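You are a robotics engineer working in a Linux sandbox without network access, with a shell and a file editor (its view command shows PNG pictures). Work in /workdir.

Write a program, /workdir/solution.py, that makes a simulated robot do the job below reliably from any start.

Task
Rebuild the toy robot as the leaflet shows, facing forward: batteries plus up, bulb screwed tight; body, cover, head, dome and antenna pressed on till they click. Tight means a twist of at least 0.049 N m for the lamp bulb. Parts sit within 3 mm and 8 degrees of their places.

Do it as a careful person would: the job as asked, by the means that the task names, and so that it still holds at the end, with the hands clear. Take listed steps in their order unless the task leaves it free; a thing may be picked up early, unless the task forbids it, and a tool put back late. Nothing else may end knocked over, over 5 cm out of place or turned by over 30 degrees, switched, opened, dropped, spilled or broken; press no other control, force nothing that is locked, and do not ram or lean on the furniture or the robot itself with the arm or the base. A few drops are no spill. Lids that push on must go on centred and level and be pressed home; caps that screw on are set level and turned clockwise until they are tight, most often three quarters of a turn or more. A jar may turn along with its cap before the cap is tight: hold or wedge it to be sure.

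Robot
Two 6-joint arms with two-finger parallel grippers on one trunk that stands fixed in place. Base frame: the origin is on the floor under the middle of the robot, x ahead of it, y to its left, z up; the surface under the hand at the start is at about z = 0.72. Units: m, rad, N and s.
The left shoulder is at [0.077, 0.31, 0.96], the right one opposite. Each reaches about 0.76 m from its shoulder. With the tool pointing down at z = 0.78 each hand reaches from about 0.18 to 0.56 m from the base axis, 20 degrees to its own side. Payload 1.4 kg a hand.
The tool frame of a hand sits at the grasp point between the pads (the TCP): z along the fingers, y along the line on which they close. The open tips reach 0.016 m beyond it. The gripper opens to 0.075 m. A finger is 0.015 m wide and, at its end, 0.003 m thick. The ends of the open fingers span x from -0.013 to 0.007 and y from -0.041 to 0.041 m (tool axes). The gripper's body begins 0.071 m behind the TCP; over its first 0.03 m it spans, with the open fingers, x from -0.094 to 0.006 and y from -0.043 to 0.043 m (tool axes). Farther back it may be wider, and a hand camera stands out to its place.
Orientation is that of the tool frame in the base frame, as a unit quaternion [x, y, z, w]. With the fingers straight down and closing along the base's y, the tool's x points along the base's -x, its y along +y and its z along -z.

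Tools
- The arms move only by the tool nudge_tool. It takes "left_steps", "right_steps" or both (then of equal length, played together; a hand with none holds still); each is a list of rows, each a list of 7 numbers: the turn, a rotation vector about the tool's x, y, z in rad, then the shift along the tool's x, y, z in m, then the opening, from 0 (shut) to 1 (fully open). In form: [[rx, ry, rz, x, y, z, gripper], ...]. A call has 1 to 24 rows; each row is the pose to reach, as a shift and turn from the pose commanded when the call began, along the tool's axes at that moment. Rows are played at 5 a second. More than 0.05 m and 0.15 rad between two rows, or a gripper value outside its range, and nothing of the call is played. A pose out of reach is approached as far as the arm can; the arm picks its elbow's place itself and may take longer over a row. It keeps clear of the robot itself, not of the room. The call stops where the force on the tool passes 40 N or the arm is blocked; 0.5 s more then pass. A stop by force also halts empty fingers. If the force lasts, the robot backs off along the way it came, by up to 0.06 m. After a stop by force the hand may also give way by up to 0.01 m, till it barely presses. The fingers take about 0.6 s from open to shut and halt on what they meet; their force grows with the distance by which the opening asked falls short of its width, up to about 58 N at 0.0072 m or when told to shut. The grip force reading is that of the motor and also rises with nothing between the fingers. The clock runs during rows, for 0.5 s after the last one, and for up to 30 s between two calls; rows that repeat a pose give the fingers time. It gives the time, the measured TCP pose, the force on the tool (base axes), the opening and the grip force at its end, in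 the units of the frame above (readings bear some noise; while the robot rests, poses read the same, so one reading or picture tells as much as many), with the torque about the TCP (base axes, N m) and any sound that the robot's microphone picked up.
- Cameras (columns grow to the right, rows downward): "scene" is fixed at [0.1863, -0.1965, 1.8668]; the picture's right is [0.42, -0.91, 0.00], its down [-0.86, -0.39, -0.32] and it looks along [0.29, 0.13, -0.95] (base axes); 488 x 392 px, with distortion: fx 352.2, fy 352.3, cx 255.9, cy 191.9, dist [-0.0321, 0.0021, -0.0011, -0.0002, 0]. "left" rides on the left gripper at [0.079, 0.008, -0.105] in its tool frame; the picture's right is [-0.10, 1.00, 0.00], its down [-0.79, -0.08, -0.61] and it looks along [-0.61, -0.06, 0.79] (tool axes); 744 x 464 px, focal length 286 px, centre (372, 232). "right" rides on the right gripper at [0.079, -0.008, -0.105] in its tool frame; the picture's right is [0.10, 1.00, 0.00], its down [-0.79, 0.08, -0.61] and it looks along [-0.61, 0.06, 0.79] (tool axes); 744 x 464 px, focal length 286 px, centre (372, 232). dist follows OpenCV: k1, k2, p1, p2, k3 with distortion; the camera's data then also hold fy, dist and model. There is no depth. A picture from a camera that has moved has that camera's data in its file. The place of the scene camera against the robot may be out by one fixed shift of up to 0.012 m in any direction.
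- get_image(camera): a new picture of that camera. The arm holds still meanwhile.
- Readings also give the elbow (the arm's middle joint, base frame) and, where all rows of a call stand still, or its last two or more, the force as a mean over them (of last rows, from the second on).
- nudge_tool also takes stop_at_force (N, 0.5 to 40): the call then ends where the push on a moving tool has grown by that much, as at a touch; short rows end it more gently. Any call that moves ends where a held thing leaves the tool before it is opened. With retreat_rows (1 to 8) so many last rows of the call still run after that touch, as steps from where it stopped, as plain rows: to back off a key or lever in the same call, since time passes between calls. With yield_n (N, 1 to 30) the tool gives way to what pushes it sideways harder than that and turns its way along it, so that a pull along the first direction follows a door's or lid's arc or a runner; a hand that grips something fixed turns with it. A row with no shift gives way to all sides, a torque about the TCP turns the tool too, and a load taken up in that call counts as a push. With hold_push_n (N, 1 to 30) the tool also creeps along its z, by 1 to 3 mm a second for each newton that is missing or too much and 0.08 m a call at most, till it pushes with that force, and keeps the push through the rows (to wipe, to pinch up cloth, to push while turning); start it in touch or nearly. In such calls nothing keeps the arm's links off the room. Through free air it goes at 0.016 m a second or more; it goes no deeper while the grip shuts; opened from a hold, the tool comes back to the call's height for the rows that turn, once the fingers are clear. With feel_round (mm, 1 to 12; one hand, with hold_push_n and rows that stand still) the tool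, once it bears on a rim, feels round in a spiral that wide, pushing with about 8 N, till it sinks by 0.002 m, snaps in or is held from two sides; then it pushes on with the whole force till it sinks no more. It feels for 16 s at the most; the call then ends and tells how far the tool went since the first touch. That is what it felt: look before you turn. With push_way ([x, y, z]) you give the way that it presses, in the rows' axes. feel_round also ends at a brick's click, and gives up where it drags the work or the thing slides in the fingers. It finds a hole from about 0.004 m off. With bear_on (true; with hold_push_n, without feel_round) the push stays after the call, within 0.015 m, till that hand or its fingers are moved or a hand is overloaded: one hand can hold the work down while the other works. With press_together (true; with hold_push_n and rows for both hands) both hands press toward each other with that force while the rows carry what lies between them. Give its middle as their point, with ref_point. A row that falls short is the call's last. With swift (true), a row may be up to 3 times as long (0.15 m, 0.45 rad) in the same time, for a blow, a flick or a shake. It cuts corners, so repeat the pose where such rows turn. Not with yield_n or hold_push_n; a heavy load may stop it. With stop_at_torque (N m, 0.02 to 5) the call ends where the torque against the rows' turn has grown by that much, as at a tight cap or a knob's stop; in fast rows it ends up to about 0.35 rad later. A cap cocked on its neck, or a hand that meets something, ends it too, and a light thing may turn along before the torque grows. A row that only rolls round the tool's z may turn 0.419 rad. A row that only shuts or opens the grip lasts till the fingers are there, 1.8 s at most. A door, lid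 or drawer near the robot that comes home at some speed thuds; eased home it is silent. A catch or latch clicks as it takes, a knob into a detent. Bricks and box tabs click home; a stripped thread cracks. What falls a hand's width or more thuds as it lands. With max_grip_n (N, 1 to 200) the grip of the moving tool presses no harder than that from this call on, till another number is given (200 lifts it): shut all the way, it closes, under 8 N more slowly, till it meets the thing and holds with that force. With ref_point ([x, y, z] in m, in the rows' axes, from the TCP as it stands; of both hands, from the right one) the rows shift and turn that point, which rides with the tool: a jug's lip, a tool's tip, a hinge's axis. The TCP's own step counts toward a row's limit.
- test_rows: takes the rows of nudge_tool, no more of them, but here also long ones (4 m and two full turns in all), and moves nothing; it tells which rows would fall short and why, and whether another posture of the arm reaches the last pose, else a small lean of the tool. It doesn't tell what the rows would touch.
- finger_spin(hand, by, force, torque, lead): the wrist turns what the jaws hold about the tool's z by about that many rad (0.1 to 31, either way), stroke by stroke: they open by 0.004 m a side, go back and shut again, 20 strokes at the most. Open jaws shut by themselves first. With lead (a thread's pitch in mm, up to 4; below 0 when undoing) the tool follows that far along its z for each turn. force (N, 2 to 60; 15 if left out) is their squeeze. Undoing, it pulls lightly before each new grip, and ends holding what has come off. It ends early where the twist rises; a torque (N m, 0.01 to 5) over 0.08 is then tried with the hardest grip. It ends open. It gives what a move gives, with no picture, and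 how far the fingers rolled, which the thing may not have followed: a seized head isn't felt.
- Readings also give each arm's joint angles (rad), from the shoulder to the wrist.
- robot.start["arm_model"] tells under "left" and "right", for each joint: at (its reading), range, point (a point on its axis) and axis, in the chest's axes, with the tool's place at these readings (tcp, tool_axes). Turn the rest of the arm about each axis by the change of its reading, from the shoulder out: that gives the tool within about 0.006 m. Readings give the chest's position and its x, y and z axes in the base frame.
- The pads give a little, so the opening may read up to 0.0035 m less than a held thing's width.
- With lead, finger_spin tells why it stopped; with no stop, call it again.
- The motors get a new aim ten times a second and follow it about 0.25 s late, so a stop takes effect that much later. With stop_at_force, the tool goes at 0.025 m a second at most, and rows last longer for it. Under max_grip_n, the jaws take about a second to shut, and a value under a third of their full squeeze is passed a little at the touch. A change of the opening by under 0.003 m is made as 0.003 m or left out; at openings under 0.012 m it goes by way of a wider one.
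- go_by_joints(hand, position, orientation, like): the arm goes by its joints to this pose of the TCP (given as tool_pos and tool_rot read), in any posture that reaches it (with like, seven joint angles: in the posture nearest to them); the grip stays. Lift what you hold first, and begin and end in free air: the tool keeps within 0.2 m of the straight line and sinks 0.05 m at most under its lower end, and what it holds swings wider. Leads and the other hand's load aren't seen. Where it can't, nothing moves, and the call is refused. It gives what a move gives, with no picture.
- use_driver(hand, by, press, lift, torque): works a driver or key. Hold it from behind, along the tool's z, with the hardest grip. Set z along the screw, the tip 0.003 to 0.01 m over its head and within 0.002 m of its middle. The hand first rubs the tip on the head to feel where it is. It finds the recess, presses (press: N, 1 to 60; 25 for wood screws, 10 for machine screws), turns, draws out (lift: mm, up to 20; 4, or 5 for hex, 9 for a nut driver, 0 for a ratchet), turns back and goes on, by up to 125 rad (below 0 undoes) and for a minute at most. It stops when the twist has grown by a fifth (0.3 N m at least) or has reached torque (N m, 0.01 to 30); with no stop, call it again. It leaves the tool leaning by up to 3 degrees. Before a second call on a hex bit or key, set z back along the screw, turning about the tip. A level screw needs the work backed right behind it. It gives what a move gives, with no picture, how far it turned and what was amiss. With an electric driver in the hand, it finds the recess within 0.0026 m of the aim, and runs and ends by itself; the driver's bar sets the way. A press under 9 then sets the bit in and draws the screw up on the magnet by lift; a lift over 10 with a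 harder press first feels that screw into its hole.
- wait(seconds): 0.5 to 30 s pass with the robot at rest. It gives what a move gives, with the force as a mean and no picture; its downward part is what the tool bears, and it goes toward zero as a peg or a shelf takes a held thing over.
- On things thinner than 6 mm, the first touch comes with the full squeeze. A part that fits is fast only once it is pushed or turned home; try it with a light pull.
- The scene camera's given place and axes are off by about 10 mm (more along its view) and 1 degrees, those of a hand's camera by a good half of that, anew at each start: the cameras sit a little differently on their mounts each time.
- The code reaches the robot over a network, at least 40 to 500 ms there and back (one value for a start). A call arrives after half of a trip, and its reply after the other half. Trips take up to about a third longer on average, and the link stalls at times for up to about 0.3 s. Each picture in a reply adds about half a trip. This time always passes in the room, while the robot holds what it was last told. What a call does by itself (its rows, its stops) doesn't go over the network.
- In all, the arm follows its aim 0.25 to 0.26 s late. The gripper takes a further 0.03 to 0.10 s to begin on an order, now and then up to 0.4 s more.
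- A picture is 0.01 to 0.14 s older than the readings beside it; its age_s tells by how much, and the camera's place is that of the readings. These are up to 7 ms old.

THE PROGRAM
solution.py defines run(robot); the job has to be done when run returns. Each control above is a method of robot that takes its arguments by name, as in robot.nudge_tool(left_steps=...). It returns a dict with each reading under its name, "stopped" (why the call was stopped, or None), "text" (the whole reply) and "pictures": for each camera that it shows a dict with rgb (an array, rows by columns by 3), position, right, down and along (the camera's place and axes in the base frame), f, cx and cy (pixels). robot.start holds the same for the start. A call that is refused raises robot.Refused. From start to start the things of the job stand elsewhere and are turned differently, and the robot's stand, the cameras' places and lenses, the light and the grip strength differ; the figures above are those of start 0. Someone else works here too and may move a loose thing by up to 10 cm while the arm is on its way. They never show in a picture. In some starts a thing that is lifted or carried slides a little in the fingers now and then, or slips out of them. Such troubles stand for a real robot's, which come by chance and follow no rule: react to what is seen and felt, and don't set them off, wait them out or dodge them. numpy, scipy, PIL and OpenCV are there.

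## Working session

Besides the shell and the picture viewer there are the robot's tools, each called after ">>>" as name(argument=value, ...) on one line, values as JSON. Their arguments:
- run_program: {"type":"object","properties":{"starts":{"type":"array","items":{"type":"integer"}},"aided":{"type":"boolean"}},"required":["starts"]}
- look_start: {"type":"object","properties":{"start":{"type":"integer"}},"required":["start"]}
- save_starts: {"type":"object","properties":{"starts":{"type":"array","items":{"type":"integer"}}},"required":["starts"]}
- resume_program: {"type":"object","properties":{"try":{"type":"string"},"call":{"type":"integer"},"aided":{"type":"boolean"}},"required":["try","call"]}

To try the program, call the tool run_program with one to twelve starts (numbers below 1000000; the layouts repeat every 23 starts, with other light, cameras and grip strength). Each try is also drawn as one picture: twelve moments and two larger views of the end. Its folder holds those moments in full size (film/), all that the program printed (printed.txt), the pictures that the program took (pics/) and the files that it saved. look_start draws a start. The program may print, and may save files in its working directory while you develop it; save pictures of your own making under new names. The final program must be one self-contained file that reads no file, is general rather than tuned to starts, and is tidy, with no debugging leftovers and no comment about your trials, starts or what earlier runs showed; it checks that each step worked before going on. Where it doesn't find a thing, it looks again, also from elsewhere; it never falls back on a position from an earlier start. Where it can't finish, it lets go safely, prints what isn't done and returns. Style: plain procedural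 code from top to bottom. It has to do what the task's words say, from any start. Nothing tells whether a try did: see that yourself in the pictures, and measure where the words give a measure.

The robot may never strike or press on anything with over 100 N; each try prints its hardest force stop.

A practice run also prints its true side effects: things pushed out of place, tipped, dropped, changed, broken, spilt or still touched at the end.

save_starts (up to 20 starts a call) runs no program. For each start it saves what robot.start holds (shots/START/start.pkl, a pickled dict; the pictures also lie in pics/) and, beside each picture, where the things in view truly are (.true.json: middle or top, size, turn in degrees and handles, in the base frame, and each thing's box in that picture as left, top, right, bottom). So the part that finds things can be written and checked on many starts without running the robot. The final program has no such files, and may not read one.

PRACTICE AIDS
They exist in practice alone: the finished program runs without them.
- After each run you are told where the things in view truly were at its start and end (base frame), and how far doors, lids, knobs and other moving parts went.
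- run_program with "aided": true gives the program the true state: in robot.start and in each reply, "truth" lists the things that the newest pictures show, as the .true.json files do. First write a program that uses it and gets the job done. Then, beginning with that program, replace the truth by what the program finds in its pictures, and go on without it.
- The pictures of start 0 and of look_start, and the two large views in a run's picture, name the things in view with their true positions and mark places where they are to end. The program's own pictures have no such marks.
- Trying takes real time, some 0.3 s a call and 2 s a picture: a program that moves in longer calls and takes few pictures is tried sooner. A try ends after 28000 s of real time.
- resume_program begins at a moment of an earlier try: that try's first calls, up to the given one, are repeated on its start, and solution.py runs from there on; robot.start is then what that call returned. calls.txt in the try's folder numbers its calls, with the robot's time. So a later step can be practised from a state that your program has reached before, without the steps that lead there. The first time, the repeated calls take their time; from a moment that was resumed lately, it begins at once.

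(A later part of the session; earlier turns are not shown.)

```bash
cd /workdir && cat src/a_geometry.py src/b_shapes.py
```

```text
"""Rebuilds the toy robot from its leaflet with two soft arms and their hand cameras.

The parts are found by fitting their shapes to the pictures. One filter holds their places together with the
errors of the arms and cameras. Each part is picked up, regripped on the table if need be, lined up over its
seat under both cameras, put in and checked.
"""
import functools
import itertools

import cv2
import numpy as np
from scipy.optimize import lsq_linear
from scipy.sparse.csgraph import dijkstra
from scipy.spatial import ConvexHull
from scipy.spatial.distance import cdist
from scipy.spatial.transform import Rotation

MM, DEG = 0.001, np.pi / 180
TABLE = 0.72
SIDE = {'left': 1.0, 'right': -1.0}
OTHER = {'left': 'right', 'right': 'left'}


# ---------------------------------------------------------------- Poses (4 x 4) and twists (turn, then shift)

def unit(v):
    return v / (np.linalg.norm(v, axis=-1, keepdims=True) + 1e-12)


def shift(v):
    v = np.asarray(v, float)
    T = np.tile(np.eye(4), v.shape[:-1] + (1, 1))
    T[..., :3, 3] = v
    return T


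def rise(height):
    return shift(np.multiply.outer(height, [0, 0, 1.0]))


def turn(axis, angle):
    T = np.tile(np.eye(4), np.shape(angle) + (1, 1))
    i, j = (axis + 1) % 3, (axis + 2) % 3
    T[..., i, i] = T[..., j, j] = np.cos(angle)
    T[..., j, i] = np.sin(angle)
    T[..., i, j] = -T[..., j, i]
    return T


def pose(R, p):
    T = shift(p)
    T[..., :3, :3] = R[..., :3, :3]
    return T


def inv(T):
    R = np.swapaxes(T[..., :3, :3], -1, -2)
    return pose(R, -(R @ T[..., :3, 3:])[..., 0])


def apply(T, points):
    return points @ T[:3, :3].T + T[:3, 3]


def skew(v):
    return np.array([[0, -v[2], v[1]], [v[2], 0, -v[0]], [-v[1], v[0], 0]])


def twist(d):
    return pose(cv2.Rodrigues(np.array(d[:3], float))[0], d[3:])


def untwist(T):
    R = T[:3, :3]
    sine = np.array([R[2, 1] - R[1, 2], R[0, 2] - R[2, 0], R[1, 0] - R[0, 1]]) / 2
    return np.r_[sine if np.trace(R) > 2.9999 else cv2.Rodrigues(R.copy())[0][:, 0], T[:3, 3]]


def angle_of(T):
    return np.arccos(np.clip((T[..., 0, 0] + T[..., 1, 1] + T[..., 2, 2] - 1) / 2, -1, 1))


def adjoint(T):
    A = np.zeros((6, 6))
    A[:3, :3] = A[3:, 3:] = T[:3, :3]
    A[3:, :3] = skew(T[:3, 3]) @ T[:3, :3]
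    return A


def spread(degrees, millimetres):
    """The covariance of a twist."""
    return np.diag(np.r_[np.ones(3) * degrees * DEG, np.ones(3) * millimetres * MM] ** 2)


def spread_about(T, point, degrees, millimetres):
    """The same for a body at T that turns about one of its points, with the figures given along the room's axes."""
    A = adjoint(pose(T[:3, :3].T, point))
    return A @ spread(degrees, millimetres) @ A.T


# ---------------------------------------------------------------- The arms' joints

LINKS = [((0, 0, 0), 2, 1, 0), ((0.02, 0, 0), 1, 1, 0), ((0, 0, 0.264), 1, 1, -90), ((0.245, 0, 0.06), 1, 1, -90),
         ((0, 0, -0.074), 0, -1, 0), ((0, 0, 0), 2, -1, 0)]  # offset, axis, sense, degrees at a reading of nought
DOWN = np.diag([-1.0, 1, -1, 1])
WRIST_TO_TOOL = np.array([0.044, 0, 0.1663])
LOWEST = np.array([-2.4, -1.536, 0.5, -1.536, -1.536, -2.059])
HIGHEST = np.array([2.4, 2.059, 3.054, 1.536, 1.536, 2.059])


def shoulder(hand):
    return np.array([0.06, 0.3 * SIDE[hand], 0.96])


def link_poses(hand, q):
    """The poses of the six links and of the tool, for joint angles of shape (..., 6)."""
    frames = [shift(shoulder(hand))]
    for i, (offset, axis, sense, nought) in enumerate(LINKS):
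        frames.append(frames[-1] @ shift(offset) @ turn(axis, sense * q[..., i] + nought * DEG))
    return frames[1:] + [frames[-1] @ DOWN @ shift(WRIST_TO_TOOL)]


def forward(hand, q):
    return link_poses(hand, q)[6]


def jacobian(hand, q):
    """The twist of the tool, in its own axes, for each joint's turn."""
    frames = link_poses(hand, q)
    back = inv(frames[6])
    return np.array([sense * adjoint(back @ F)[:, axis] for F, (_, axis, sense, _) in zip(frames, LINKS)]).T


def backward(hand, T):
    """The joint angles for tool poses. Out of reach, the elbow comes out straight, which is beyond its range."""
    upper, fore, kink, wrist = 0.264, np.hypot(0.245, 0.06), np.arctan2(0.06, 0.245), 0.074
    x, y, z = np.moveaxis(T[..., :3, 3] - T[..., :3, :3] @ WRIST_TO_TOOL - shoulder(hand), -1, 0)
    swing = np.arctan2(y, x)
    R = turn(2, -swing) @ T
    pitch = np.arctan2(-R[..., 0, 2], -R[..., 2, 2])
    side = -np.arcsin(np.clip(R[..., 1, 2], -1, 1))
    R = turn(0, side) @ turn(1, -pitch) @ R
    out, up = np.hypot(x, y) - 0.02 + wrist * np.sin(pitch), z + wrist * np.cos(pitch)
    cosine = (out ** 2 + up ** 2 - upper ** 2 - fore ** 2) / (2 * upper * fore)
    bend = np.arccos(np.clip(cosine, -1, 1))
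    lean = np.arctan2(out, up) - np.arctan2(fore * np.sin(bend), upper + fore * np.cos(bend))
    return np.stack([swing, lean, bend + kink, pitch + np.pi - lean - bend - kink, side, np.arctan2(R[..., 0, 1], R[..., 1, 1])], -1)


def leeway(q):
    """How far (rad) the joints keep from their ends; below 0 is out of reach."""
    return np.minimum(q - LOWEST, HIGHEST - q).min(-1)


def own_weight(q, weights=((14, 1, (0, 0, 0.17)), (12, 2, (0.16, 0, 0.05)), (4, 4, (0, 0, 0)), (7, 5, (0, 0, -0.07)))):
    """About the torque (N m) on each joint from the arm's weight, or from given weights (N, link, place on it)."""
    frames, torque = link_poses('left', q), np.zeros(q.shape)
    for weight, link, middle in weights:
        point = (frames[link] @ np.r_[middle, 1])[..., :3]
        for i in range(1, min(link, 5) + 1):
            axis, arm = LINKS[i][2] * frames[i][..., :3, LINKS[i][1]], point - frames[i][..., :3, 3]
            torque[..., i] += weight * (axis[..., 1] * arm[..., 0] - axis[..., 0] * arm[..., 1])
    return torque


def read_joints(hand, reply):
    """The joint angles of a reply, sharpened by its finer reading of the tool's position."""
    a, s = reply[hand + '_joint angles'], -SIDE[hand]
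    q = np.array([s * a[0], a[1], a[3], a[4], s * (a[5] - np.pi / 2), s * a[6]])
    J = jacobian(hand, q)[3:]
    miss = apply(inv(forward(hand, q)), np.array(reply[hand + '_tool_pos']))
    return q + J.T @ np.linalg.solve(J @ J.T + 0.003 * np.eye(3), miss)


# ---------------------------------------------------------------- Shapes, made of convex pieces (sizes in mm)

COLOURS = ['any', 'grey', 'dark', 'red', 'teal', 'orange', 'yellow', 'green', 'cream', 'steel', 'glass', 'stripe']
BOTH = (-1, 1)


def solid(points, colour, **more):
    return dict(points=np.array(points, float) * MM, colour=colour, **more)


def block(x, y, z, colour, rounded=0.0, bevel=None, **more):
    """A box given by its spans, with rounded edges, or with a bevel (width, height) at its top or, below 0, its foot."""
    low, high = np.sort([x, y, z], 1).T.astype(float)
    signs = np.array(list(itertools.product(BOTH, repeat=3)))
    points = (low + high) / 2 + signs * ((high - low) / 2 - rounded)
    if rounded:
        ways = unit(np.array([w for w in itertools.product((0, 1, 2.5), repeat=3) if max(w) == 2.5]))
        points = (points[:, None] + rounded * signs[:, None] * ways).reshape(-1, 3)
    if bevel:
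        end = signs[:, 2] * bevel[1] > 0
        points = np.vstack([points[~end], points[end] - [0, 0, bevel[1]], points[end] - signs[end] * [bevel[0], bevel[0], 0]])
    return solid(points, colour, smooth=rounded > 0, **more)


def lathe(profile, colour, at=(0, 0, 0), axis=2, **more):
    """A turned piece from pairs of radius and height."""
    n = 32 if max(r for r, _ in profile) > 10 else 20
    a = np.arange(n) * 2 * np.pi / n
    ring = np.c_[np.cos(a), np.sin(a)] * (1 + 3.3 / n ** 2)
    points = np.vstack([np.c_[r * ring, np.full(n, h)] for r, h in profile])
    return solid(np.roll(points, axis + 1, 1) + at, colour, round=axis == 2, **more)


def rod(radius, low, high, colour, **more):
    return lathe([(radius, low), (radius, high)], colour, **more)


def mark(axis, side, at, size, colour):
    """Paint, or the mouth of a hole, on a face: a rectangle (two sizes) or a disc (a radius)."""
    a = np.arange(20) * np.pi / 10
    flat = np.array([(-1, -1), (1, -1), (1, 1), (-1, 1)]) * size / 2 if np.ndim(size) else size * np.c_[np.cos(a), np.sin(a)]
    return dict(ring=(np.insert(flat, axis, 0, 1) + at) * MM, normal=np.eye(3)[axis] * side, colour=colour)


def part_pieces():
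    """The pieces of each kind of thing. The origin is under its middle, and its front is toward -y."""
    base = [block((-40, 40), (-49.5, 49.5), (6, 30), 'teal', 3)]
    leg = [block((-13, 13), (-15, 15), (0, 50), 'grey')]
    body = [block((-39, 39), (-26.3, 26), (0, 70), 'red'), mark(1, 1, (0, 26, 42), (30, 20), 'any') | dict(faint=True)]
    cover = [block((-39, 39), (-26, 26), (0, 20), 'teal'), block((-6, 6), (-6, 6), (20, 30), 'steel', bevel=(1.5, 2))]
    cover += [mark(1, -1, (x, -26.6, 7.9), 3.7, 'yellow') for x in (-14, 0, 14)]
    head = [block((-25, 25), (-22, 22), (0, 40), 'grey'), rod(16.4, 40, 43, 'red', hollow=True), mark(2, 1, (0, 0, 43), 12.6, 'grey'),
            mark(2, 1, (0, 0, 40), (8.6, 8.6), 'any'), mark(2, -1, (0, 0, 0), (12.5, 12.5), 'any'), mark(1, -1, (0, -22, 10.5), (23.6, 8.4), 'any')]
    panel = [block((-25, 25), (-2, 2), (0, 61), 'cream'), mark(1, -1, (0, -2, 21), (35.4, 5.4), 'any')]
    for s in BOTH:
        base += [block((s * 40, s * 59.5), (-58, 58), (0, 26.7), 'dark', 7), block((s * 16, s * 24), (-4, 4), (30, 94), 'steel', bevel=(2.2, 3.6)),
                 mark(1, -1, (s * 24, -50.5, 17.7), 6.2, 'yellow')] + [mark(0, s, (s * 60, y, 14), 8, 'steel') for y in (-40, -13.4, 13.4, 40)]
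        leg += [mark(2, s, (0, 0, 25 + s * 25), (8.5, 8.5), 'any')]
        for z in (17, 25, 33):
            leg += [mark(1, s, (0, s * 15, z), (26, 2.7), 'stripe')] + [mark(0, s, (s * 13, y, z), (7, 2.7), 'stripe') for y in (-11.5, 11.5)]
        body += [block((s * 31, s * 37.5), (-17.5, 17.5), (70, 75), 'grey', bevel=(1.2, 2.5)),
                 mark(2, 1, (s * 18, 4.3, 70), (15.3, 15.3), 'any'), mark(2, -1, (s * 20, 0, 0), (8.5, 8.5), 'any')]
        cover += [block((s * 39, s * 63), (-12, 12), (4, 20), 'teal'), mark(2, 1, (s * 51, 0, 20), (8.4, 8.4), 'any')]
        head += [rod(6.7, s * 25, s * 28, 'red', at=(0, 0, 21.3), axis=0), mark(1, -1, (s * 9.8, -22, 26.7), 6.6, 'yellow')]
        panel += [mark(1, -1, (s * 9.2, -2, 35.8), 7, 'grey')]
    arm = [block((-10, 30), (-9, 9), (64, 76), 'grey', 3.5), rod(7.4, 18, 64, 'grey', at=(21, 0, 0)), block((16, 26), (-13, 13), (0, 16), 'red', 2)]
    arm += [rod(7.7, z, z + 2.7, 'stripe', at=(21, 0, 0), hollow=True) for z in (29, 36.3, 43.6)]
    ball = np.linspace(0.2, np.pi - 0.2, 9)
    foam = block((-100, 100), (-95, 95), (0, 16), 'grey')
    return dict(
        base=base, leg=leg, body=body, cover=cover, head=head, panel=panel, arm=arm,
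        battery=[rod(7.1, 0, 34, 'green'), rod(7.1, 34, 48, 'steel'), rod(2.7, 48, 49, 'steel')],
        bulb=[rod(4, 0, 8, 'any'), lathe([(5.5, 8), (7.3, 12), (7.3, 24), (4, 29)], 'orange')],
        dome=[lathe([(20, 0), (20, 24), (14, 30)], 'glass', smooth=True), rod(7, 30, 39, 'red')]
        + [mark(2, -1, (0, 0, 0), radius, 'glass') for radius in (17, 19.9)],
        antenna=[rod(2, 0, 8, 'steel'), rod(5.3, 8, 19, 'steel'), rod(1.7, 19, 37, 'steel'), lathe(list(zip(6 * np.sin(ball), 42 - 6 * np.cos(ball))), 'red')],
        tray=[foam] + [mark(2, 1, (x, -65, 16), (16, 16), 'any') for x in (-70, -20)],
        rack=[foam] + [block((x - 11, x + 11), (54, 76), (16, 85), 'grey') for x in (-75, 30)],
        shop=[block((40, 470), (174, 300), (0, 40), 'any'), block((40, 470), (195, 330), (40, 260), 'any'), block((315, 480), (-80, 100), (0, 55), 'any')])


# Cuts through a finger from its tip back: z, then x, inner y and outer y on the camera's side and on the far side.
FINGER = np.array([(15, 5.8, 0.1, 3, -7.1, 0.1, 3), (-9.5, 5, 1.75, 7.45, -29, 0.9, 5.45), (-51, 5.3, 4.3, 24.5, -58, 2.2, 18.5),
                   (-70, 6, 4.3, 25, -94, 2.2, 20)])


def finger_pieces(opening, count=3):
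    cuts = [[(x, y, z) for x, inner, outer in np.reshape(sides, (2, 3)) for y in (inner, outer)] for z, *sides in FINGER]
    return [solid((np.array(a + b) + [0, opening / 2, 0]) * [1, s, 1], 'dark', smooth=True) for s in BOTH for a, b in zip(cuts[:count], cuts[1:])]


def points_along(a, b, step):
    n = max(1, round(np.linalg.norm(b - a) / step))
    return a + (b - a) * ((np.arange(n) + 0.5) / n)[:, None], np.linalg.norm(b - a) / n / step


def hull_of(piece):
    """The piece's hull, its distinct planes, and the plane of each of the hull's triangles."""
    hull = ConvexHull(piece['points'])
    _, first, face = np.unique(np.round(hull.equations * [1, 1, 1, 20], 4) + 0.0, axis=0, return_index=True, return_inverse=True)
    return hull, hull.equations[first], face.ravel()


def screens_of(pieces):
    """What hides the view: planes and corners of the pieces, and balls round them."""
    pieces = [p for p in pieces if 'points' in p and not p.get('hollow')]
    middles = np.array([p['points'].mean(0) for p in pieces])
    return dict(planes=[hull_of(p)[1] for p in pieces], corners=[p['points'] for p in pieces], middles=middles,
                radii=np.array([np.linalg.norm(p['points'] - m, axis=1).max() for p, m in zip(pieces, middles)]))


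def prism_of(piece):
    """The upright box or cylinder round a piece: middle, half sizes and the radius by which its plan is grown."""
    low, high = piece['points'].min(0), piece['points'].max(0)
    radius = (high - low)[0] / 2 * bool(piece.get('round'))
    return np.r_[(low + high) / 2, (high - low) / 2 - [radius, radius, 0], radius]


def buried(screens, points, depth):
    return np.any([(points @ planes[:, :3].T + planes[:, 3]).max(1) < -depth for planes in screens['planes']], 0)


def build(pieces, step=2 * MM, grain=3 * MM):
    """A model: edge points (place, way, the two faces' normals, sharp, weight) and skin points (place, normal, colour)."""
    chance = np.random.default_rng(0)
    solids, marks = [p for p in pieces if 'points' in p], [p for p in pieces if 'ring' in p]
    edges, skin = [], []
    for piece in solids:
        hull, planes, face = hull_of(piece)
        for i, corners in enumerate(hull.simplices):
            normal = planes[face[i], :3]
            for k, j in enumerate(hull.neighbors[i]):
                next_normal = planes[face[j], :3]
                if j > i and normal @ next_normal < 0.9995:
                    a, b = hull.points[np.delete(corners, k)]
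                    points, weight = points_along(a, b, step)
                    sharp = normal @ next_normal < 0.75 and not piece.get('smooth')
                    edges += [[*p, *unit(b - a), *normal, *next_normal, sharp, weight] for p in points]
            a, b, c = hull.points[corners]
            count = int(np.linalg.norm(skew(b - a) @ (c - a)) / 2 / grain ** 2 + chance.random())
            skin += [[*p, *normal, COLOURS.index(piece['colour'])] for p in chance.dirichlet([1, 1, 1], count) @ hull.points[corners]]
    skin = np.array(skin)
    for piece in marks:
        ring, normal = piece['ring'], piece['normal']
        for a, b in zip(ring, np.roll(ring, -1, 0)):
            points, weight = points_along(a, b, step)
            edges += [[*p, *unit(b - a), *normal, *normal, True, weight] for p in points if not piece.get('faint')]
        inward = np.cross(np.roll(ring, -1, 0) - ring, normal)
        inward *= np.sign(inward[0] @ (ring.mean(0) - ring[0]))
        on = (np.abs((skin[:, :3] - ring[0]) @ normal) < 1.1 * MM) & (skin[:, 3:6] @ normal > 0.9)
        skin[on & (skin[:, :3] @ inward.T > (ring * inward).sum(1)).all(1), 6] = COLOURS.index(piece['colour'])
    edges, screens = np.array(edges, float), screens_of(pieces)
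    skin = skin[~buried(screens, skin[:, :3] + 0.4 * MM * skin[:, 3:6], 0)]
    corners = np.vstack([piece['points'] for piece in solids])
    corners = corners[ConvexHull(corners).vertices]
    middle = (corners.min(0) + corners.max(0)) / 2
    return dict(edges=edges[~buried(screens, edges[:, :3], 0.15 * MM)], skin=chance.permutation(skin), screens=screens, corners=corners,
                prisms=np.array([prism_of(piece) for piece in solids]), middle=middle, radius=np.linalg.norm(corners - middle, axis=1).max())


@functools.cache
def model_of(kind):
    return build(part_pieces()[kind], *dict(tray=(4 * MM, 8 * MM), rack=(4 * MM, 8 * MM), shop=(0.1, 0.05)).get(kind, ()))


@functools.cache
def gripper_screens(opening):
    body = [block((-94, 6), (-48, 48), (-92, -62), 'dark'), rod(30, -200, -92, 'dark', at=(-44, 0, 0))]
    return screens_of(finger_pieces(opening) + body)


def finger_model(opening):
    """The fingers' outline as the hand's own camera sees it."""
    model = build(finger_pieces(opening, 2))
    x, z = model['edges'][:, 0] / MM, model['edges'][:, 2] / MM
    return model | dict(edges=model['edges'][(z > -50) & (x > -40) & (np.abs(z - FINGER[1, 0]) > 0.01)])
```

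```bash
cd /workdir && cat src/c_vision.py src/d_world.py
```

```text
# ---------------------------------------------------------------- Fitting a shape to a picture

WOOD_TINT = np.array([0.19, -0.42])
MARGIN = 40


def chroma(rgb):
    level = np.log(rgb + np.float32(6))
    return level[..., 0] - level[..., 1], level[..., 2] - level[..., 1]


def ramp(x, nought, one):
    return np.clip((x - nought) / (one - nought), 0, 1)


def wood_balance(rgb):
    """The gains that give the table top its usual tint and brightness, or None if too little of it shows."""
    pixels = cv2.blur(rgb, (5, 5))[::5, ::5].reshape(-1, 3).astype(np.float32)
    u, v = chroma(pixels)
    wood = pixels[(u > 0.04) & (u < 0.42) & (v < -0.2) & (v > -0.8) & (pixels[:, 1] > 50)]
    if len(wood) < 0.08 * len(pixels):
        return None
    wood = wood[wood[:, 1] > np.percentile(wood[:, 1], 40)]
    red, blue = np.exp(WOOD_TINT - np.median(chroma(wood), 1))
    return np.array([red, 1, blue]) * 145 / np.median(wood[:, 1])


def colour_maps(image):
    """For each colour's name, how well each pixel agrees with it (0 to 255)."""
    u, v = chroma(image)
    light = np.maximum(np.maximum(image[..., 0], image[..., 1]), image[..., 2])
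    cool = v - 0.55 * np.minimum(u, 0)
    around = cv2.morphologyEx(light, cv2.MORPH_CLOSE, np.ones((11, 11), np.uint8))
    plain = ramp(np.abs(u), 0.65, 0.35)
    maps = dict(
        any=plain, steel=0.85 * plain * ramp(v, -0.9, -0.6),
        grey=plain * ramp(u, 0.2, 0.12) * ramp(cool, -0.34, -0.22) * ramp(light, 15, 40),
        dark=ramp(light, 85, 55) * ramp(np.abs(u), 0.9, 0.5),
        stripe=plain * ramp(light / (around + 1), 0.8, 0.6) * ramp(around, 40, 60) * ramp(cool, -0.45, -0.25),
        red=ramp(u, 0.35, 0.6) * ramp(v, -0.85, -0.5),
        teal=ramp(u, -0.35, -0.7) * ramp(v, -0.6, -0.35),
        orange=ramp(u, 0.2, 0.35) * ramp(v, -0.7, -1.0),
        yellow=ramp(u, 0.6, 0.4) * ramp(u, -0.65, -0.35) * ramp(v, -0.3, -0.6),
        green=ramp(u, 0, -0.22) * ramp(v, -0.28, -0.45),
        cream=ramp(u, 0.175, 0.13) * ramp(u, -0.3, -0.1) * ramp(v, -0.18, -0.3),
        glass=plain * ramp(u, 0.13, 0.05) * ramp(cool, -0.38, -0.26))
    return np.stack([(255 * maps[name]).astype(np.uint8) for name in COLOURS])


def make_view(picture, gain):
    soft = cv2.GaussianBlur(picture['rgb'].astype(np.float32) * np.float32(gain), (0, 0), 0.6)
    level = np.sqrt(cv2.GaussianBlur(soft, (0, 0), 2.0) / 110 + 0.12)
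    gx, gy = (cv2.Scharr(soft, -1, *order, scale=1 / 32) / level for order in ((1, 0), (0, 1)))
    grain = max(1.6, 2.2 * float(np.percentile(np.linalg.norm(gx[::3, ::3], axis=2), 35)))
    return dict(gx=gx, gy=gy, grain=grain, colours=colour_maps(soft), f=picture['f'],
                centre=np.array([picture['cx'], picture['cy']]) - 0.5, size=np.array(soft.shape[1::-1]))


def project(view, points):
    return view['centre'] + view['f'] * points[..., :2] / np.maximum(points[..., 2:], 0.01)


def hidden(screens, eye, points, grow):
    """Which points lie behind the screens as seen from the eye, all in the screens' frame."""
    out = np.zeros(len(points), bool)
    far = np.linalg.norm(points - eye, axis=1)
    rays, to = (points - eye) / far[:, None], screens['middles'] - eye
    along = to @ rays.T
    close = ((to * to).sum(1)[:, None] - along ** 2 < (screens['radii'][:, None] + grow) ** 2) & (along - screens['radii'][:, None] < far)
    for k in np.flatnonzero(close.any(1)):
        near, planes = np.flatnonzero(close[k] & ~out), screens['planes'][k]
        slope = rays[near] @ planes[:, :3].T + 1e-12
        t = -(planes[:, :3] @ eye + planes[:, 3] + 0.12 * MM - grow) / slope
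        out[near] = np.where(slope < 0, t, 0).max(1) < np.minimum(np.where(slope >= 0, t, 9).min(1), far[near] - 0.3 * MM)
    return out


def in_sight(view, model, T, points, others):
    """Which points of a model at T (in the camera's frame) show. The others are (screens, the camera's pose among them, margin)."""
    points = apply(T, points)
    pixels = project(view, points)
    seen = (points[:, 2] > 0.02) & (pixels > 3).all(1) & (pixels < view['size'] - 4).all(1)
    for screens, camera, grow in [(model['screens'], inv(T), 0.0), *others]:
        seen[seen] = ~hidden(screens, camera[:3, 3], apply(camera, points[seen]), grow)
    return seen


def outline(view, model, T, others=()):
    """The edge points that show: their places in the model, their normals in the picture and their weights."""
    edges = model['edges']
    rays = unit(inv(T)[:3, 3] - edges[:, :3])
    a, b = (rays * edges[:, 6:9]).sum(1), (rays * edges[:, 9:12]).sum(1)
    crease = (np.maximum(a, b) > 0.12) & ((a + b > 0.3) | (a * b < 0))
    keep = np.flatnonzero(np.where(edges[:, 12] > 0, crease, a * b < 0))
    keep = keep[in_sight(view, model, T, edges[keep, :3], others)]
    edges, rays = edges[keep], rays[keep]
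    across, outward = np.cross(edges[:, 3:6], rays), edges[:, 6:9] + edges[:, 9:12]
    normals = np.where(edges[:, 12:13] > 0, across, outward - rays * (outward * rays).sum(1)[:, None]) @ T[:3, :3].T
    nearness = np.minimum(1, 0.16 / apply(T, edges[:, :3])[:, 2])
    return edges[:, :3], unit(normals[:, :2]), edges[:, 13] * np.linalg.norm(across, axis=1) * nearness


def skin_points(view, model, T, others, most):
    """The skin points that show, their colours and their weights; a rare colour counts for more."""
    skin = model['skin']
    facing = (unit(inv(T)[:3, 3] - skin[:, :3]) * skin[:, 3:6]).sum(1)
    keep = np.flatnonzero((facing > 0.2) & (skin[:, 6] > 0))[:most]
    keep = keep[in_sight(view, model, T, skin[keep, :3], others)]
    colour = skin[keep, 6].astype(int)
    return skin[keep, :3], colour, facing[keep] / np.sqrt(np.bincount(colour, minlength=1)[colour] + 4)


def colour_share(view, model, T, others=()):
    points, colour, weight = skin_points(view, model, T, others, 500)
    u, v = np.round(project(view, apply(T, points))).astype(int).T
    return view['colours'][colour, v, u] @ weight / 255 / (weight.sum() + 0.05)


def edge_strength(view, across, along):
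    power = np.einsum('...i,...i', across, across) - 2 * np.einsum('...i,...i', along, along)
    slope = np.maximum(np.sqrt(np.maximum(power, 0)) - 0.7 * view['grain'], 0)
    return slope / (slope + 2 * view['grain'])


def scan(view, pixels, normals, reach):
    """The four strongest edges of the picture along each normal: their offsets in pixels and their strengths."""
    steps = np.arange(-reach, reach + 0.1, 0.5)
    line = pixels[:, None] + steps[:, None] * normals[:, None]
    lines = [(line + aside * normals[:, None, ::-1] * [1, -1]).astype(np.float32) for aside in (-1.2, 0, 1.2)]
    gx, gy = (sum(cv2.remap(view[name], at, None, cv2.INTER_CUBIC) for at in lines) / 3 for name in ('gx', 'gy'))
    nx, ny = normals.T.astype(np.float32)[:, :, None, None]
    across, along = gx * nx + gy * ny, gx * ny - gy * nx
    slope = np.linalg.norm(across, axis=2)
    before, here, after = slope[:, :-2], slope[:, 1:-1], slope[:, 2:]
    strength = edge_strength(view, across, along)[:, 1:-1] * ((here > before) & (here >= after))
    strength *= np.minimum(1, 2.5 * here / (cv2.dilate(slope, np.ones((1, 11), np.uint8))[:, 1:-1] + 1e-6)) ** 2
    offset = steps[1:-1] + 0.25 * (before - after) / np.minimum(before - 2 * here + after, -1e-6)
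    best = np.argsort(-strength, 1)[:, :4]
    strength = np.take_along_axis(strength, best, 1)
    return np.where(strength > 0, np.take_along_axis(offset, best, 1), 99), strength


def fit(view, model, T, prior, others=(), expected=None, widths=(2.5, 1.4, 0.8)):
    """Moves a model from T till its edges lie on the picture's, held back by the prior covariance round the expected pose.

    Gives the pose, what the picture alone tells about it (information and pull), how much of the model shows,
    and the shares of its edges and colours that agree.
    """
    expected, firm = T if expected is None else expected, np.linalg.inv(prior)
    for width in widths:
        points, normals, weight = outline(view, model, T, others)
        if len(points) < 5:
            return dict(pose=T, shown=0.0, edges=0.0, colours=0.0, score=0.0)
        placed = apply(T, points)
        push = view['f'] / placed[:, 2:] * np.c_[normals, -(normals * placed[:, :2]).sum(1) / placed[:, 2]] @ T[:3, :3]
        J = np.c_[np.cross(points, push), push]
        offset, strength = scan(view, project(view, placed), normals, 2.5 * width + 1.5)
        back, step = firm @ untwist(inv(T) @ expected), np.zeros(6)
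        for sigma in np.array([1, 1, 0.85, 0.7, 0.7]) * width:
            likely = strength * np.exp(-0.5 * ((offset - (J @ step)[:, None]) / sigma) ** 2)
            total = likely.sum(1) + 1e-9
            trust = weight * total / (total + 0.15) * 0.5 / sigma ** 2
            information, pull = J.T @ (J * trust[:, None]), J.T @ (trust * (likely * offset).sum(1) / total)
            step = np.linalg.solve(firm + information, back + pull)
        T = T @ twist(step)
    hit = (np.minimum(1, 2.2 * strength) * np.exp(-0.5 * ((offset - (J @ step)[:, None]) / 0.8) ** 2)).max(1)
    edges, colours = hit @ weight / (weight.sum() + 2), colour_share(view, model, T, others)
    return dict(pose=T, information=information, pull=pull - information @ step, shown=weight.sum(), edges=edges, colours=colours,
                score=0.65 * edges + 0.35 * colours)


def coarse_maps(view):
    """Half-size maps of the edges in eight directions and of the colours, widened so that near misses still count."""
    if 'coarse' not in view:
        maps = []
        for c, s in np.float32([(np.cos(a), np.sin(a)) for a in np.arange(8) * np.pi / 8]):
            strength = edge_strength(view, view['gx'] * c + view['gy'] * s, view['gx'] * s - view['gy'] * c)
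            strength = cv2.GaussianBlur(cv2.dilate(strength, np.ones((3, 3), np.uint8)), (0, 0), 1.0)
            maps.append((strength - 0.5 * cv2.blur(strength, (15, 15)))[::2, ::2])
        maps += [cv2.GaussianBlur(m, (0, 0), 0.8)[::2, ::2] / np.float32(255) for m in view['colours']]
        view['coarse'] = np.pad(np.stack(maps), ((0, 0), (MARGIN, MARGIN), (MARGIN, MARGIN)))
    return view['coarse']


def slide(view, model, T, reach, others=(), peaks=1):
    """Slides a model over the picture by up to so many pixels; gives the best pairs of score and pose."""
    points, normals, weight = outline(view, model, T, others)
    if len(points) < 8:
        return []
    skin, colour, share = skin_points(view, model, T, others, 160)
    few = slice(None, None, len(points) // 220 + 1)
    layers = np.r_[np.round(np.arctan2(normals[few, 1], normals[few, 0]) * 8 / np.pi).astype(int) % 8, 8 + colour]
    weights = np.float32(np.r_[1.3 * weight[few] / (weight[few].sum() + 3), 0.5 * share / (share.sum() + 0.1)])
    half = min(MARGIN - 1, int(reach / 2))
    u, v = np.round(project(view, apply(T, np.vstack([points[few], skin]))) / 2).astype(int).T + MARGIN - half
    windows = np.lib.stride_tricks.sliding_window_view(coarse_maps(view), (2 * half + 1,) * 2, (1, 2))
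    score = np.tensordot(weights, windows[layers, v, u], 1)
    tops = np.argwhere(score >= cv2.dilate(score, np.ones((5, 5), np.uint8)))
    scale = 2 * apply(T, model['middle'])[2] / view['f']
    return [(score[i, j], shift([(j - half) * scale, (i - half) * scale, 0]) @ T) for i, j in tops[np.argsort(-score[tuple(tops.T)])[:peaks]]]


# ---------------------------------------------------------------- One Kalman filter for the things and the arms' errors

PARTS = ['base', 'leg 1', 'leg 2', 'body', 'battery 1', 'battery 2', 'panel', 'cover', 'arm 1', 'arm 2', 'head', 'bulb', 'dome', 'antenna']
FOAMS = ['rack', 'tray']
BLOCKS = ['stand'] + [f'{hand} {what}' for hand in SIDE for what in ('shoulder', 'camera', 'offset', 'sag', 'drift')] + FOAMS + PARTS
SPAN = {name: slice(6 * i, 6 * i + 6) for i, name in enumerate(BLOCKS)}
SIZE = 6 * len(BLOCKS)
DRIFT = np.array([1.2, 1.2, 1.5, 3, 3, 3]) * 1e-3

now = {}     # the robot, its last reply and the filter's covariance
arms = {}    # for each hand: its joints as read and as aimed, its jaws, its camera's colour gains
frames = {}  # for each thing, camera and shoulder: what it is on, and its pose there
errors = {}  # for each hand: its joints' offsets, their sag under the arm's weight, and the rest, which drifts


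def kind_of(name):
    return name.split()[0]


def shape(name):
    return model_of(kind_of(name))


def known():
    return [name for name in FOAMS + PARTS if name in frames]


def riding(parent):
    """The things that a hand or a thing carries."""
    return [name for name in known() if frames[name]['on'] == parent]


def enter(name, parent, T, covariance):
    frames[name] = dict(on=parent, pose=T, misses=0, trust=0)
    now['P'][SPAN[name]] = now['P'][:, SPAN[name]] = 0
    loosen(name, covariance)


def loosen(name, covariance):
    now['P'][SPAN[name], SPAN[name]] += covariance


def begin(robot):
    now.clear()
    now.update(robot=robot, reply=robot.start, P=np.zeros((SIZE, SIZE)), clicks=0)
    frames.clear()
    enter('stand', 'room', np.eye(4), spread_about(np.eye(4), [0, 0, 0.9], [0.5, 0.8, 0.3], [6, 4, 4]))
    for hand in SIDE:
        q, picture = read_joints(hand, robot.start), robot.start['pictures'][hand]
        arms[hand] = dict(q=q, aim=q, opening=75 * MM, width=75 * MM, gain=np.ones(3), bias=np.zeros(6), drag=np.zeros((2, 6)))
        axes, _, more = np.linalg.svd(np.array([picture['right'], picture['down'], picture['along']]).T)
        enter(hand + ' shoulder', 'stand', np.eye(4), spread_about(np.eye(4), shoulder(hand), 0.3, 2))
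        enter(hand + ' camera', hand, inv(forward(hand, q)) @ pose(axes @ more, picture['position']), spread(0.6, 5))
        for what, sigma in dict(offset=np.array([1, 1, 1, 3, 3, 3]) * DEG, sag=np.array([0, 2, 2, 5, 5, 5]) * 1e-3, drift=DRIFT).items():
            errors[f'{hand} {what}'] = np.zeros(6)
            loosen(f'{hand} {what}', np.diag(sigma ** 2))


def take_in(reply):
    """Notes a reply's readings. The farther an arm has gone, the less is left of what was known of its drift."""
    now.update(reply=reply, clicks=now['clicks'] + ('click' in reply['text']))
    for hand, arm in arms.items():
        q, drift = read_joints(hand, reply), hand + ' drift'
        kept = np.exp(-np.linalg.norm(q - arm['q']) / 0.3)
        errors[drift] *= kept
        now['P'][SPAN[drift]] *= kept
        now['P'][:, SPAN[drift]] *= kept
        loosen(drift, np.diag((1 - kept ** 2) * DRIFT ** 2))
        arm.update(q=q, width=reply[hand + '_gripper_width'])


def joint_error(hand, q):
    return errors[hand + ' offset'] + errors[hand + ' sag'] * own_weight(q) + errors[hand + ' drift']


def step_up(name):
    """What a hand, camera or thing is on, and its pose there."""
    if name in SIDE:
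        return name + ' shoulder', forward(name, arms[name]['q'] + joint_error(name, arms[name]['q']))
    return frames[name]['on'], frames[name]['pose']


def where(name):
    if name == 'room':
        return np.eye(4)
    parent, T = step_up(name)
    return where(parent) @ T


def middle_of(name):
    return apply(where(name), shape(name)['middle'])


def sway(name):
    """The twist of a hand, camera or thing, in its own axes, for each number in the filter."""
    J = np.zeros((6, SIZE))
    if name == 'room':
        return J
    if name in SIDE:
        q = arms[name]['q']
        J[:, SPAN[name + ' offset']] = J[:, SPAN[name + ' drift']] = jacobian(name, q + joint_error(name, q))
        J[:, SPAN[name + ' sag']] = J[:, SPAN[name + ' offset']] * own_weight(q)
    else:
        J[:, SPAN[name]] = np.eye(6)
    parent, T = step_up(name)
    return J + adjoint(inv(T)) @ sway(parent)


def relative(frame, name):
    """The pose of a thing in a frame, and its sway there."""
    T = inv(where(frame)) @ where(name)
    return T, sway(name) - adjoint(inv(T)) @ sway(frame)


def learn(J, information, pull):
    PJ = now['P'] @ J.T
    gain = PJ @ np.linalg.inv(np.eye(len(J)) + information @ J @ PJ)
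    P = now['P'] - gain @ information @ PJ.T
    now['P'], change = (P + P.T) / 2, gain @ pull
    for name, frame in frames.items():
        frame['pose'] = frame['pose'] @ twist(change[SPAN[name]])
    for name in errors:
        errors[name] += change[SPAN[name]]


def assume(frame, name, wanted, point, degrees, millimetres):
    """Tells the filter that a thing has this pose in a frame, within so much about and along the frame's axes at one of its points."""
    T, J = relative(frame, name)
    A = adjoint(inv(pose(wanted[:3, :3].T, point)))
    firm = np.linalg.inv(spread(degrees, millimetres))
    learn(A @ J, firm, firm @ A @ untwist(inv(T) @ wanted))


def move_onto(parent, name):
    """From now on the thing goes with this parent."""
    T, J = relative(parent, name)
    F = np.eye(SIZE)
    F[SPAN[name]] = J
    now['P'] = F @ now['P'] @ F.T
    frames[name].update(on=parent, pose=T)


def disturb(name, degrees, millimetres):
    """The thing may have moved by so much about and along the room's axes."""
    loosen(name, spread_about(where(name), shape(name)['middle'], degrees, millimetres))


def relabel(name, S):
    """Turns the thing's own frame."""
    F = np.eye(SIZE)
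    F[SPAN[name], SPAN[name]] = adjoint(inv(S))
    now['P'] = F @ now['P'] @ F.T
    frames[name]['pose'] = frames[name]['pose'] @ S


def tool_at(hand, q):
    return where(hand + ' shoulder') @ forward(hand, q + joint_error(hand, q))


def joints_for(hand, T):
    """The joint readings at which the tool truly has these poses."""
    q = backward(hand, inv(where(hand + ' shoulder')) @ T)
    return q - joint_error(hand, q)
```

```bash
cd /workdir && cat src/e_room.py src/f_motion.py
```

```text
# ---------------------------------------------------------------- Keeping clear of things

AMPLE = 0.03
APART = 0.028  # the robot keeps its arms this far apart by itself
TRUNK = (0.14, 1.03)  # how far forward and up the robot's own stand and shoulders go


@functools.cache
def gripper_balls(opening):
    """Balls (x, y, z, radius) that fill the fingers and then the gripper's body and camera, for an opening in mm."""
    balls = []
    for z, count in ((13.5, 4), (9.5, 5), (5, 5), (0, 5), (-6, 5), (-13, 5), (-22, 4), (-32, 4), (-44, 3), (-57, 4)):
        x, inner, outer = np.reshape([np.interp(-z, -FINGER[:, 0], column) for column in FINGER[:, 1:].T], (2, 3)).T
        radius = (outer - inner) / 2
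        ends = np.c_[x + radius * BOTH, inner + radius + opening / 2, [z, z], radius]
        balls += [ball * [1, s, 1, 1] for ball in np.linspace(*ends, count) for s in BOTH]
    balls += [(x, y, -77, 16) for x in (-80, -56, -32, -8) for y in (-34, -12, 12, 34)]
    balls += [(-44, 0, z, 34) for z in (-110, -140, -170)] + [(0, 0, -105, 15), (25, 0, -108, 15), (52, 0, -112, 16), (84, 0, -110, 22)]
    return np.array(balls) * MM


def placed(T, balls):
    points = balls[:, :3] @ np.swapaxes(T[..., :3, :3], -1, -2) + T[..., None, :3, 3]
    return np.concatenate([points, np.broadcast_to(balls[:, 3:], points.shape[:-1] + (1,))], -1)


def thing_balls(name):
    points = np.vstack([shape(name)['skin'][:60, :3], shape(name)['corners'][::len(shape(name)['corners']) // 24 + 1]])
    return np.c_[points, np.zeros(len(points))]


def hand_balls(hand):
    """The gripper and what it holds, in the tool's frame."""
    load = [placed(frames[name]['pose'], thing_balls(name)) for name in riding(hand)]
    return np.vstack([gripper_balls(round(arms[hand]['width'] / MM))] + load)


def arm_balls(hand, q):
    links = link_poses(hand, q + joint_error(hand, q))
    elbow, wrist, last = (links[i][..., :3, 3] for i in (2, 3, 4))
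    points = np.stack([elbow + (wrist - elbow) * k / 4 for k in range(5)] + [last], -2)
    return np.concatenate([points, np.full(points.shape[:-1] + (1,), 0.045)], -1)


def gap_to(model, T, balls):
    """The least distance from each set of balls to a model at T, up to an ample one."""
    flat, prisms = balls.reshape(-1, 4), model['prisms']
    gap = np.full(len(flat), AMPLE)
    points = apply(inv(T), flat[:, :3])
    low, high = model['corners'].min(0), model['corners'].max(0)
    near = np.flatnonzero(np.maximum(low - points, points - high).max(1) < flat[:, 3] + AMPLE)
    d = np.abs(points[near, None] - prisms[:, :3]) - prisms[:, 3:6]
    side = np.linalg.norm(np.maximum(d[..., :2], 0), axis=2) + np.minimum(d[..., :2].max(2), 0) - prisms[:, 6]
    d = np.hypot(np.maximum(side, 0), np.maximum(d[..., 2], 0)) + np.minimum(np.maximum(side, d[..., 2]), 0)
    gap[near] = np.minimum(AMPLE, d.min(1) - flat[near, 3])
    return gap.reshape(balls.shape[:-1]).min(-1)


def gap_to_room(balls, leave_out=()):
    """The same to the table, the robot's trunk and all that stands about."""
    x, z = balls[..., 0] - balls[..., 3], balls[..., 2] - balls[..., 3]
    gap = np.minimum(np.minimum(z - TABLE, np.maximum(x - TRUNK[0], z - TRUNK[1])).min(-1), AMPLE)
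    low, high = (balls[..., :3] - balls[..., 3:]).reshape(-1, 3).min(0), (balls[..., :3] + balls[..., 3:]).reshape(-1, 3).max(0)
    for name in known() + ['shop'] * ('shop' in now):
        T = now['shop'] if name == 'shop' else where(name)
        middle = apply(T, shape(name)['middle'])
        if name not in leave_out and np.linalg.norm(middle - np.clip(middle, low, high)) < shape(name)['radius'] + AMPLE:
            gap = np.minimum(gap, gap_to(shape(name), T, balls))
    return gap


def gap_to_arm(hand, q, balls):
    """The same to an arm at these joint angles."""
    own = hand_balls(hand)
    own = np.vstack([placed(tool_at(hand, q), own[(own[:, 3] > 0.005) | (np.arange(len(own)) % 5 == 0)]), arm_balls(hand, q)])
    flat = balls.reshape(-1, 4)
    gap = np.full(len(flat), AMPLE)
    reach = flat[:, 3:] + 0.045 + APART + AMPLE
    near = np.flatnonzero(((flat[:, :3] > own[:, :3].min(0) - reach) & (flat[:, :3] < own[:, :3].max(0) + reach)).all(1))
    gap[near] = np.minimum(AMPLE, (cdist(flat[near, :3], own[:, :3]) - own[:, 3]).min(1) - flat[near, 3] - APART)
    return gap.reshape(balls.shape[:-1]).min(-1)


def gap_at(hand, q, other_arm=True):
    """How clear of everything the arm, with its jaws and load as they are, would be at these joint angles."""
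    balls = np.concatenate([placed(tool_at(hand, q), hand_balls(hand)), arm_balls(hand, q)], -2)
    gap = gap_to_room(balls, riding(hand) + riding(OTHER[hand]))
    return np.minimum(gap, gap_to_arm(OTHER[hand], arms[OTHER[hand]]['q'], balls)) if other_arm else gap


def travel_of(a, b):
    """About how far (m) the gripper goes between two sets of joint angles."""
    return np.linalg.norm((a - b) * [0.45, 0.45, 0.35, 0.2, 0.17, 0.1], axis=-1)


def find_way(hand, goal):
    """Closely spaced joint angles that lead clear of everything to the goal, and the gap at each; None if there is no way."""
    ends = np.array([arms[hand]['q'], goal])
    tools, end_gaps = tool_at(hand, ends), gap_at(hand, ends)
    if end_gaps[1] < -2 * MM:
        return None
    inward = unit((shoulder(hand) - tools[:, :3, 3]) * [1, 1, 0])
    asides = [shift(inward * back + [0, 0, up]) @ tools for up in (0.02, 0.05, 0.1, 0.17) for back in (0, 0.04, 0.12)]
    asides += [tools @ rise(-back) for back in (0.03, 0.07, 0.12)]
    chance = np.random.default_rng(1)
    strays = ends[0] + chance.random((50, 1)) * (ends[1] - ends[0]) + chance.normal([0, -0.4, 0.1, 0, 0, 0], 0.3, (50, 6))
    nodes = np.vstack([joints_for(hand, np.vstack(asides)), strays])
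    nodes = nodes[leeway(nodes) > 0.05]
    nodes = np.vstack([ends, nodes[gap_at(hand, nodes) > min(0.008, end_gaps.min())]])
    cost, legs = travel_of(nodes[:, None], nodes) + 0.04, {}
    for _ in range(150):
        came_from, route = dijkstra(cost, indices=1, return_predecessors=True)[1], [0]
        while route[-1] > 1 or len(route) == 1:
            route.append(came_from[route[-1]])
        if route[-1] < 0:
            return None
        for a, b in zip(route, route[1:]):
            if (a, b) not in legs:
                q = np.linspace(nodes[a], nodes[b], int(travel_of(nodes[a], nodes[b]) / 0.008) + 2)[1:]
                legs[a, b] = q, gap_at(hand, q)
                needed = np.minimum(0.018, (end_gaps - 2 * MM + 0.15 * travel_of(q[:, None], ends)).min(1))
                if (legs[a, b][1] < needed).any():
                    cost[a, b] = cost[b, a] = np.inf
                    break
        else:
            return [np.concatenate(part) for part in zip(*[legs[leg] for leg in zip(route, route[1:])])]
    return None


# ---------------------------------------------------------------- Moving soft arms

STIFFNESS = np.array([80, 80, 80, 10, 10, 10.0])                # N m / rad
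FRICTION = np.array([5.5, 7, 4.5, 9, 9.5, 9]) * 1e-3            # how far an unloaded joint trails its aim as it slides
JUMP = np.array([1.2, 3, 3, 1.8, 1.8, 2]) * 1e-3                # how far off a short slide may end
CREEPING = np.array([0.055, 0.01, 0.025, 0.05, 0.035, 0.05])    # the share of a smaller lead that a joint makes up in a second
WEIGHTS = dict(base=6, body=1.4, cover=0.6, head=0.6, leg=0.45, battery=0.23, arm=0.25)  # N
SLIDES = np.array(list(itertools.product((False, True), repeat=6)))
ROW_TIME = 0.2


def leads(hand, q):
    """How far the aim must lead each joint to bear the weights, and how much farther to make it slide."""
    load = [(WEIGHTS.get(kind_of(name), 0.1), 6, apply(frames[name]['pose'], shape(name)['middle'])) for name in riding(hand)]
    own, load = own_weight(q), own_weight(q, load)
    return arms[hand]['bias'] - (0.04 * own + load) / STIFFNESS, FRICTION + np.abs(own + load) * [0, 0.14, 0.14, 0.07, 0.07, 0] / STIFFNESS


def at_rest(hand):
    """The aim that leaves the joints unstrained where they stand."""
    return arms[hand]['q'] + leads(hand, arms[hand]['q'])[0]


def play(hand, aims, opening=None, **options):
    """Plays joint aims as rows. After a stop the arm is eased where it stands."""
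    arm = arms[hand]
    arm['opening'] = arm['opening'] if opening is None else min(opening, 75 * MM)
    aims, rows = np.clip(aims, LOWEST - [0, 0, 0.1, 0, 0, 0], HIGHEST), []
    for a, b in zip([arm['aim'], *aims], aims):
        step = inv(forward(hand, a)) @ forward(hand, b)
        rows += list(np.linspace(a, b, int(max(np.linalg.norm(step[:3, 3]) / 0.044, angle_of(step) / 0.135)) + 2)[1:])
    for first in range(0, len(rows), 24):
        steps = inv(forward(hand, arm['aim'])) @ forward(hand, np.array(rows[first:first + 24]))
        steps = [untwist(step).tolist() + [float(np.clip(arm['opening'] / (75 * MM), 0, 1))] for step in steps]
        reply = now['robot'].nudge_tool(**{hand + '_steps': steps}, **options)
        take_in(reply)
        arm['aim'] = rows[first + len(steps) - 1]
        if reply['stopped'] or 'out of reach' in reply['text']:
            ease(hand)
            raise RuntimeError(f'the {hand} arm was stopped ({reply["stopped"] or "out of reach"})')


def ease(hand):
    """Sets the arm's aim to where it stands."""
    arms[hand]['aim'] = np.clip(at_rest(hand), LOWEST - [0, 0, 0.1, 0, 0, 0], HIGHEST)
    T = forward(hand, arms[hand]['aim'])
    try:
        take_in(now['robot'].go_by_joints(hand=hand, position=T[:3, 3].tolist(), orientation=Rotation.from_matrix(T[:3, :3]).as_quat().tolist(),
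                                          like=list(now['reply'][hand + '_joint angles'])))
    except now['robot'].Refused:
        print(f'The {hand} arm could not be eased.')


def follow(hand, way, opening=None, **options):
    """Leads the joints along a way by as much as they trail, and leaves them unstrained at its end."""
    arm, (bearing, friction) = arms[hand], leads(hand, way)
    steps, sense = np.diff([arm['q'], *way], axis=0), [np.zeros(6)]
    for step in steps:
        sense.append(np.clip(sense[-1] + step / 0.003, -1, 1))
    aims = way + bearing + friction * sense[1:]
    play(hand, [*aims, aims[-1], aims[-1], way[-1] + bearing[-1]], opening, **options)
    return np.abs(steps[-5:].sum(0)) > 0.02


def glide(hand, T, pace=0.008, opening=None, **options):
    """Moves the tool in a straight line, by so much a row."""
    start = where(hand)
    change = untwist(inv(start) @ T)
    count = int(max(np.linalg.norm(change[3:]), 0.1 * np.linalg.norm(change[:3])) / pace) + 2
    way = joints_for(hand, np.array([start @ twist(change * (k + 1) / count) for k in range(count)]))
    if leeway(way).min() < -0.02:
        raise RuntimeError(f'a pose is out of the {hand} arm\'s reach')
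    follow(hand, way, opening, **options)


def go(hand, goal, opening=None):
    """Takes the arm to these joint angles by a clear way, slowly where that is narrow. The other arm makes room if it must."""
    arm = arms[hand]
    if opening is not None and abs(opening - arm['opening']) > 2 * MM:
        set_jaws(hand, opening)
    found = find_way(hand, goal)
    if found is None and travel_of(arms[OTHER[hand]]['q'], home(OTHER[hand])) > 0.03 and travel_of(goal, home(hand)) > 0:
        go(OTHER[hand], home(OTHER[hand]))
        found = find_way(hand, goal)
    if found is None:
        raise RuntimeError(f'the {hand} arm has no clear way')
    way = np.vstack([arm['q'], found[0]])
    pace = np.minimum(np.clip(1.4 * found[1], 0.01, 0.04), 0.007 + 0.7 * travel_of(way[1:], goal))
    rows = np.r_[0, np.cumsum(travel_of(way[1:], way[:-1]) / pace)]
    times = np.linspace(0, rows[-1], int(rows[-1]) + 2)[1:]
    slid = follow(hand, np.array([np.interp(times, rows, joint) for joint in way.T]).T)
    if np.abs(arm['q'] - goal).max() > 0.06:
        ease(hand)
        raise RuntimeError(f'the {hand} arm fell short')
    arm.update(bias=arm['bias'] + 0.08 * slid * np.clip(goal - arm['q'], -0.008, 0.008), drag=np.zeros((2, 6)))


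def home(hand):
    return backward(hand, shift([0.29, 0.4 * SIDE[hand], 0.97]) @ DOWN)


def set_jaws(hand, opening, **options):
    play(hand, [arms[hand]['aim']], opening, **options)


def relax(hand):
    """Takes the strain off the joints where they stand."""
    play(hand, np.linspace(arms[hand]['aim'], at_rest(hand), 4)[1:])


def point_rates(hand, point):
    """How each joint turns the tool and shifts one of its points, in the room's axes."""
    q = arms[hand]['q']
    return adjoint(inv(pose(where(hand)[:3, :3].T, point))) @ jacobian(hand, q + joint_error(hand, q))


def miss_of(hand, T, point):
    """The turn and the shift of one of the tool's points that are still to be made, in the room's axes."""
    tool = where(hand)
    return np.r_[untwist(T @ inv(tool))[:3], apply(T, point) - apply(tool, point)]


def inch(hand, miss, rates):
    """Makes up a small miss by sliding as few joints as will do; the others creep, with leads too small to make them jump."""
    arm, (bearing, friction) = arms[hand], leads(hand, arms[hand]['q'])
    counts = np.where(SLIDES.any(1), 7, 18)
    reach = np.where(SLIDES, 0.03, 0.6 * friction * CREEPING * ROW_TIME * counts[:, None])
    scaled = rates * reach[:, None]
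    pulls = np.linalg.inv(np.eye(6) + scaled @ np.swapaxes(scaled, 1, 2)) @ miss
    best = np.argmin(pulls @ miss + SLIDES @ np.sum((rates * JUMP) ** 2, 0))
    step, slides, count, start = reach[best] * (pulls[best] @ scaled[best]), SLIDES[best], counts[best], arm['q']
    way, share = ((step > 0).astype(int), np.arange(6)), CREEPING * ROW_TIME * count
    trail = friction + arm['drag'][way]
    lead = np.where(slides, trail, np.minimum(1.5 * np.abs(step) / share, 0.6 * trail)) * np.sign(step)
    step = np.where(slides, step, lead * share)
    aims = start + bearing + lead + np.outer(np.minimum(np.arange(count) / (count - 4), 1), step)
    play(hand, [*aims, start + bearing + step])
    slid = slides | ((arm['q'] - start - step) * np.sign(step) > 0.002)
    arm['drag'][way] = np.where(slid, np.clip((aims[-1] - bearing - arm['q']) * np.sign(step) - friction, -0.005, 0.008), arm['drag'][way])


def bring(hand, T, point, degrees, millimetres, tries=5):
    """Brings the tool and one of its points this near to a pose."""
    weight = 1 / np.sqrt(np.diag(spread(degrees, millimetres)))
    if np.linalg.norm(miss_of(hand, T, point)[3:]) > 0.007:
        glide(hand, T, 0.005)
    for _ in range(tries):
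        if np.linalg.norm(weight * miss_of(hand, T, point)) > 1:
            inch(hand, weight * miss_of(hand, T, point), weight[:, None] * point_rates(hand, point))


def dip(hand, point, depth):
    """Lowers or raises a point of the tool by the shoulder alone. The other joints stick, so it keeps its line."""
    only, step = np.eye(6)[1], -depth / point_rates(hand, point)[5, 1]
    lead = at_rest(hand) + only * np.sign(step) * (leads(hand, arms[hand]['q'])[1] + arms[hand]['drag'][int(step > 0)])
    play(hand, [lead + only * step * share for share in (0, 0.25, 0.5, 0.75, 1, 1, 1)] + [at_rest(hand) + only * step])


def press(hand, point, force):
    """Bears straight down with a point of the tool, each joint leading by as much as it will give."""
    lead = -force * point_rates(hand, point)[5] / STIFFNESS
    aim = at_rest(hand) + lead + FRICTION * np.tanh(lead / 0.03)
    play(hand, [*np.linspace(arms[hand]['aim'], aim, 5)[1:], aim, aim])
```

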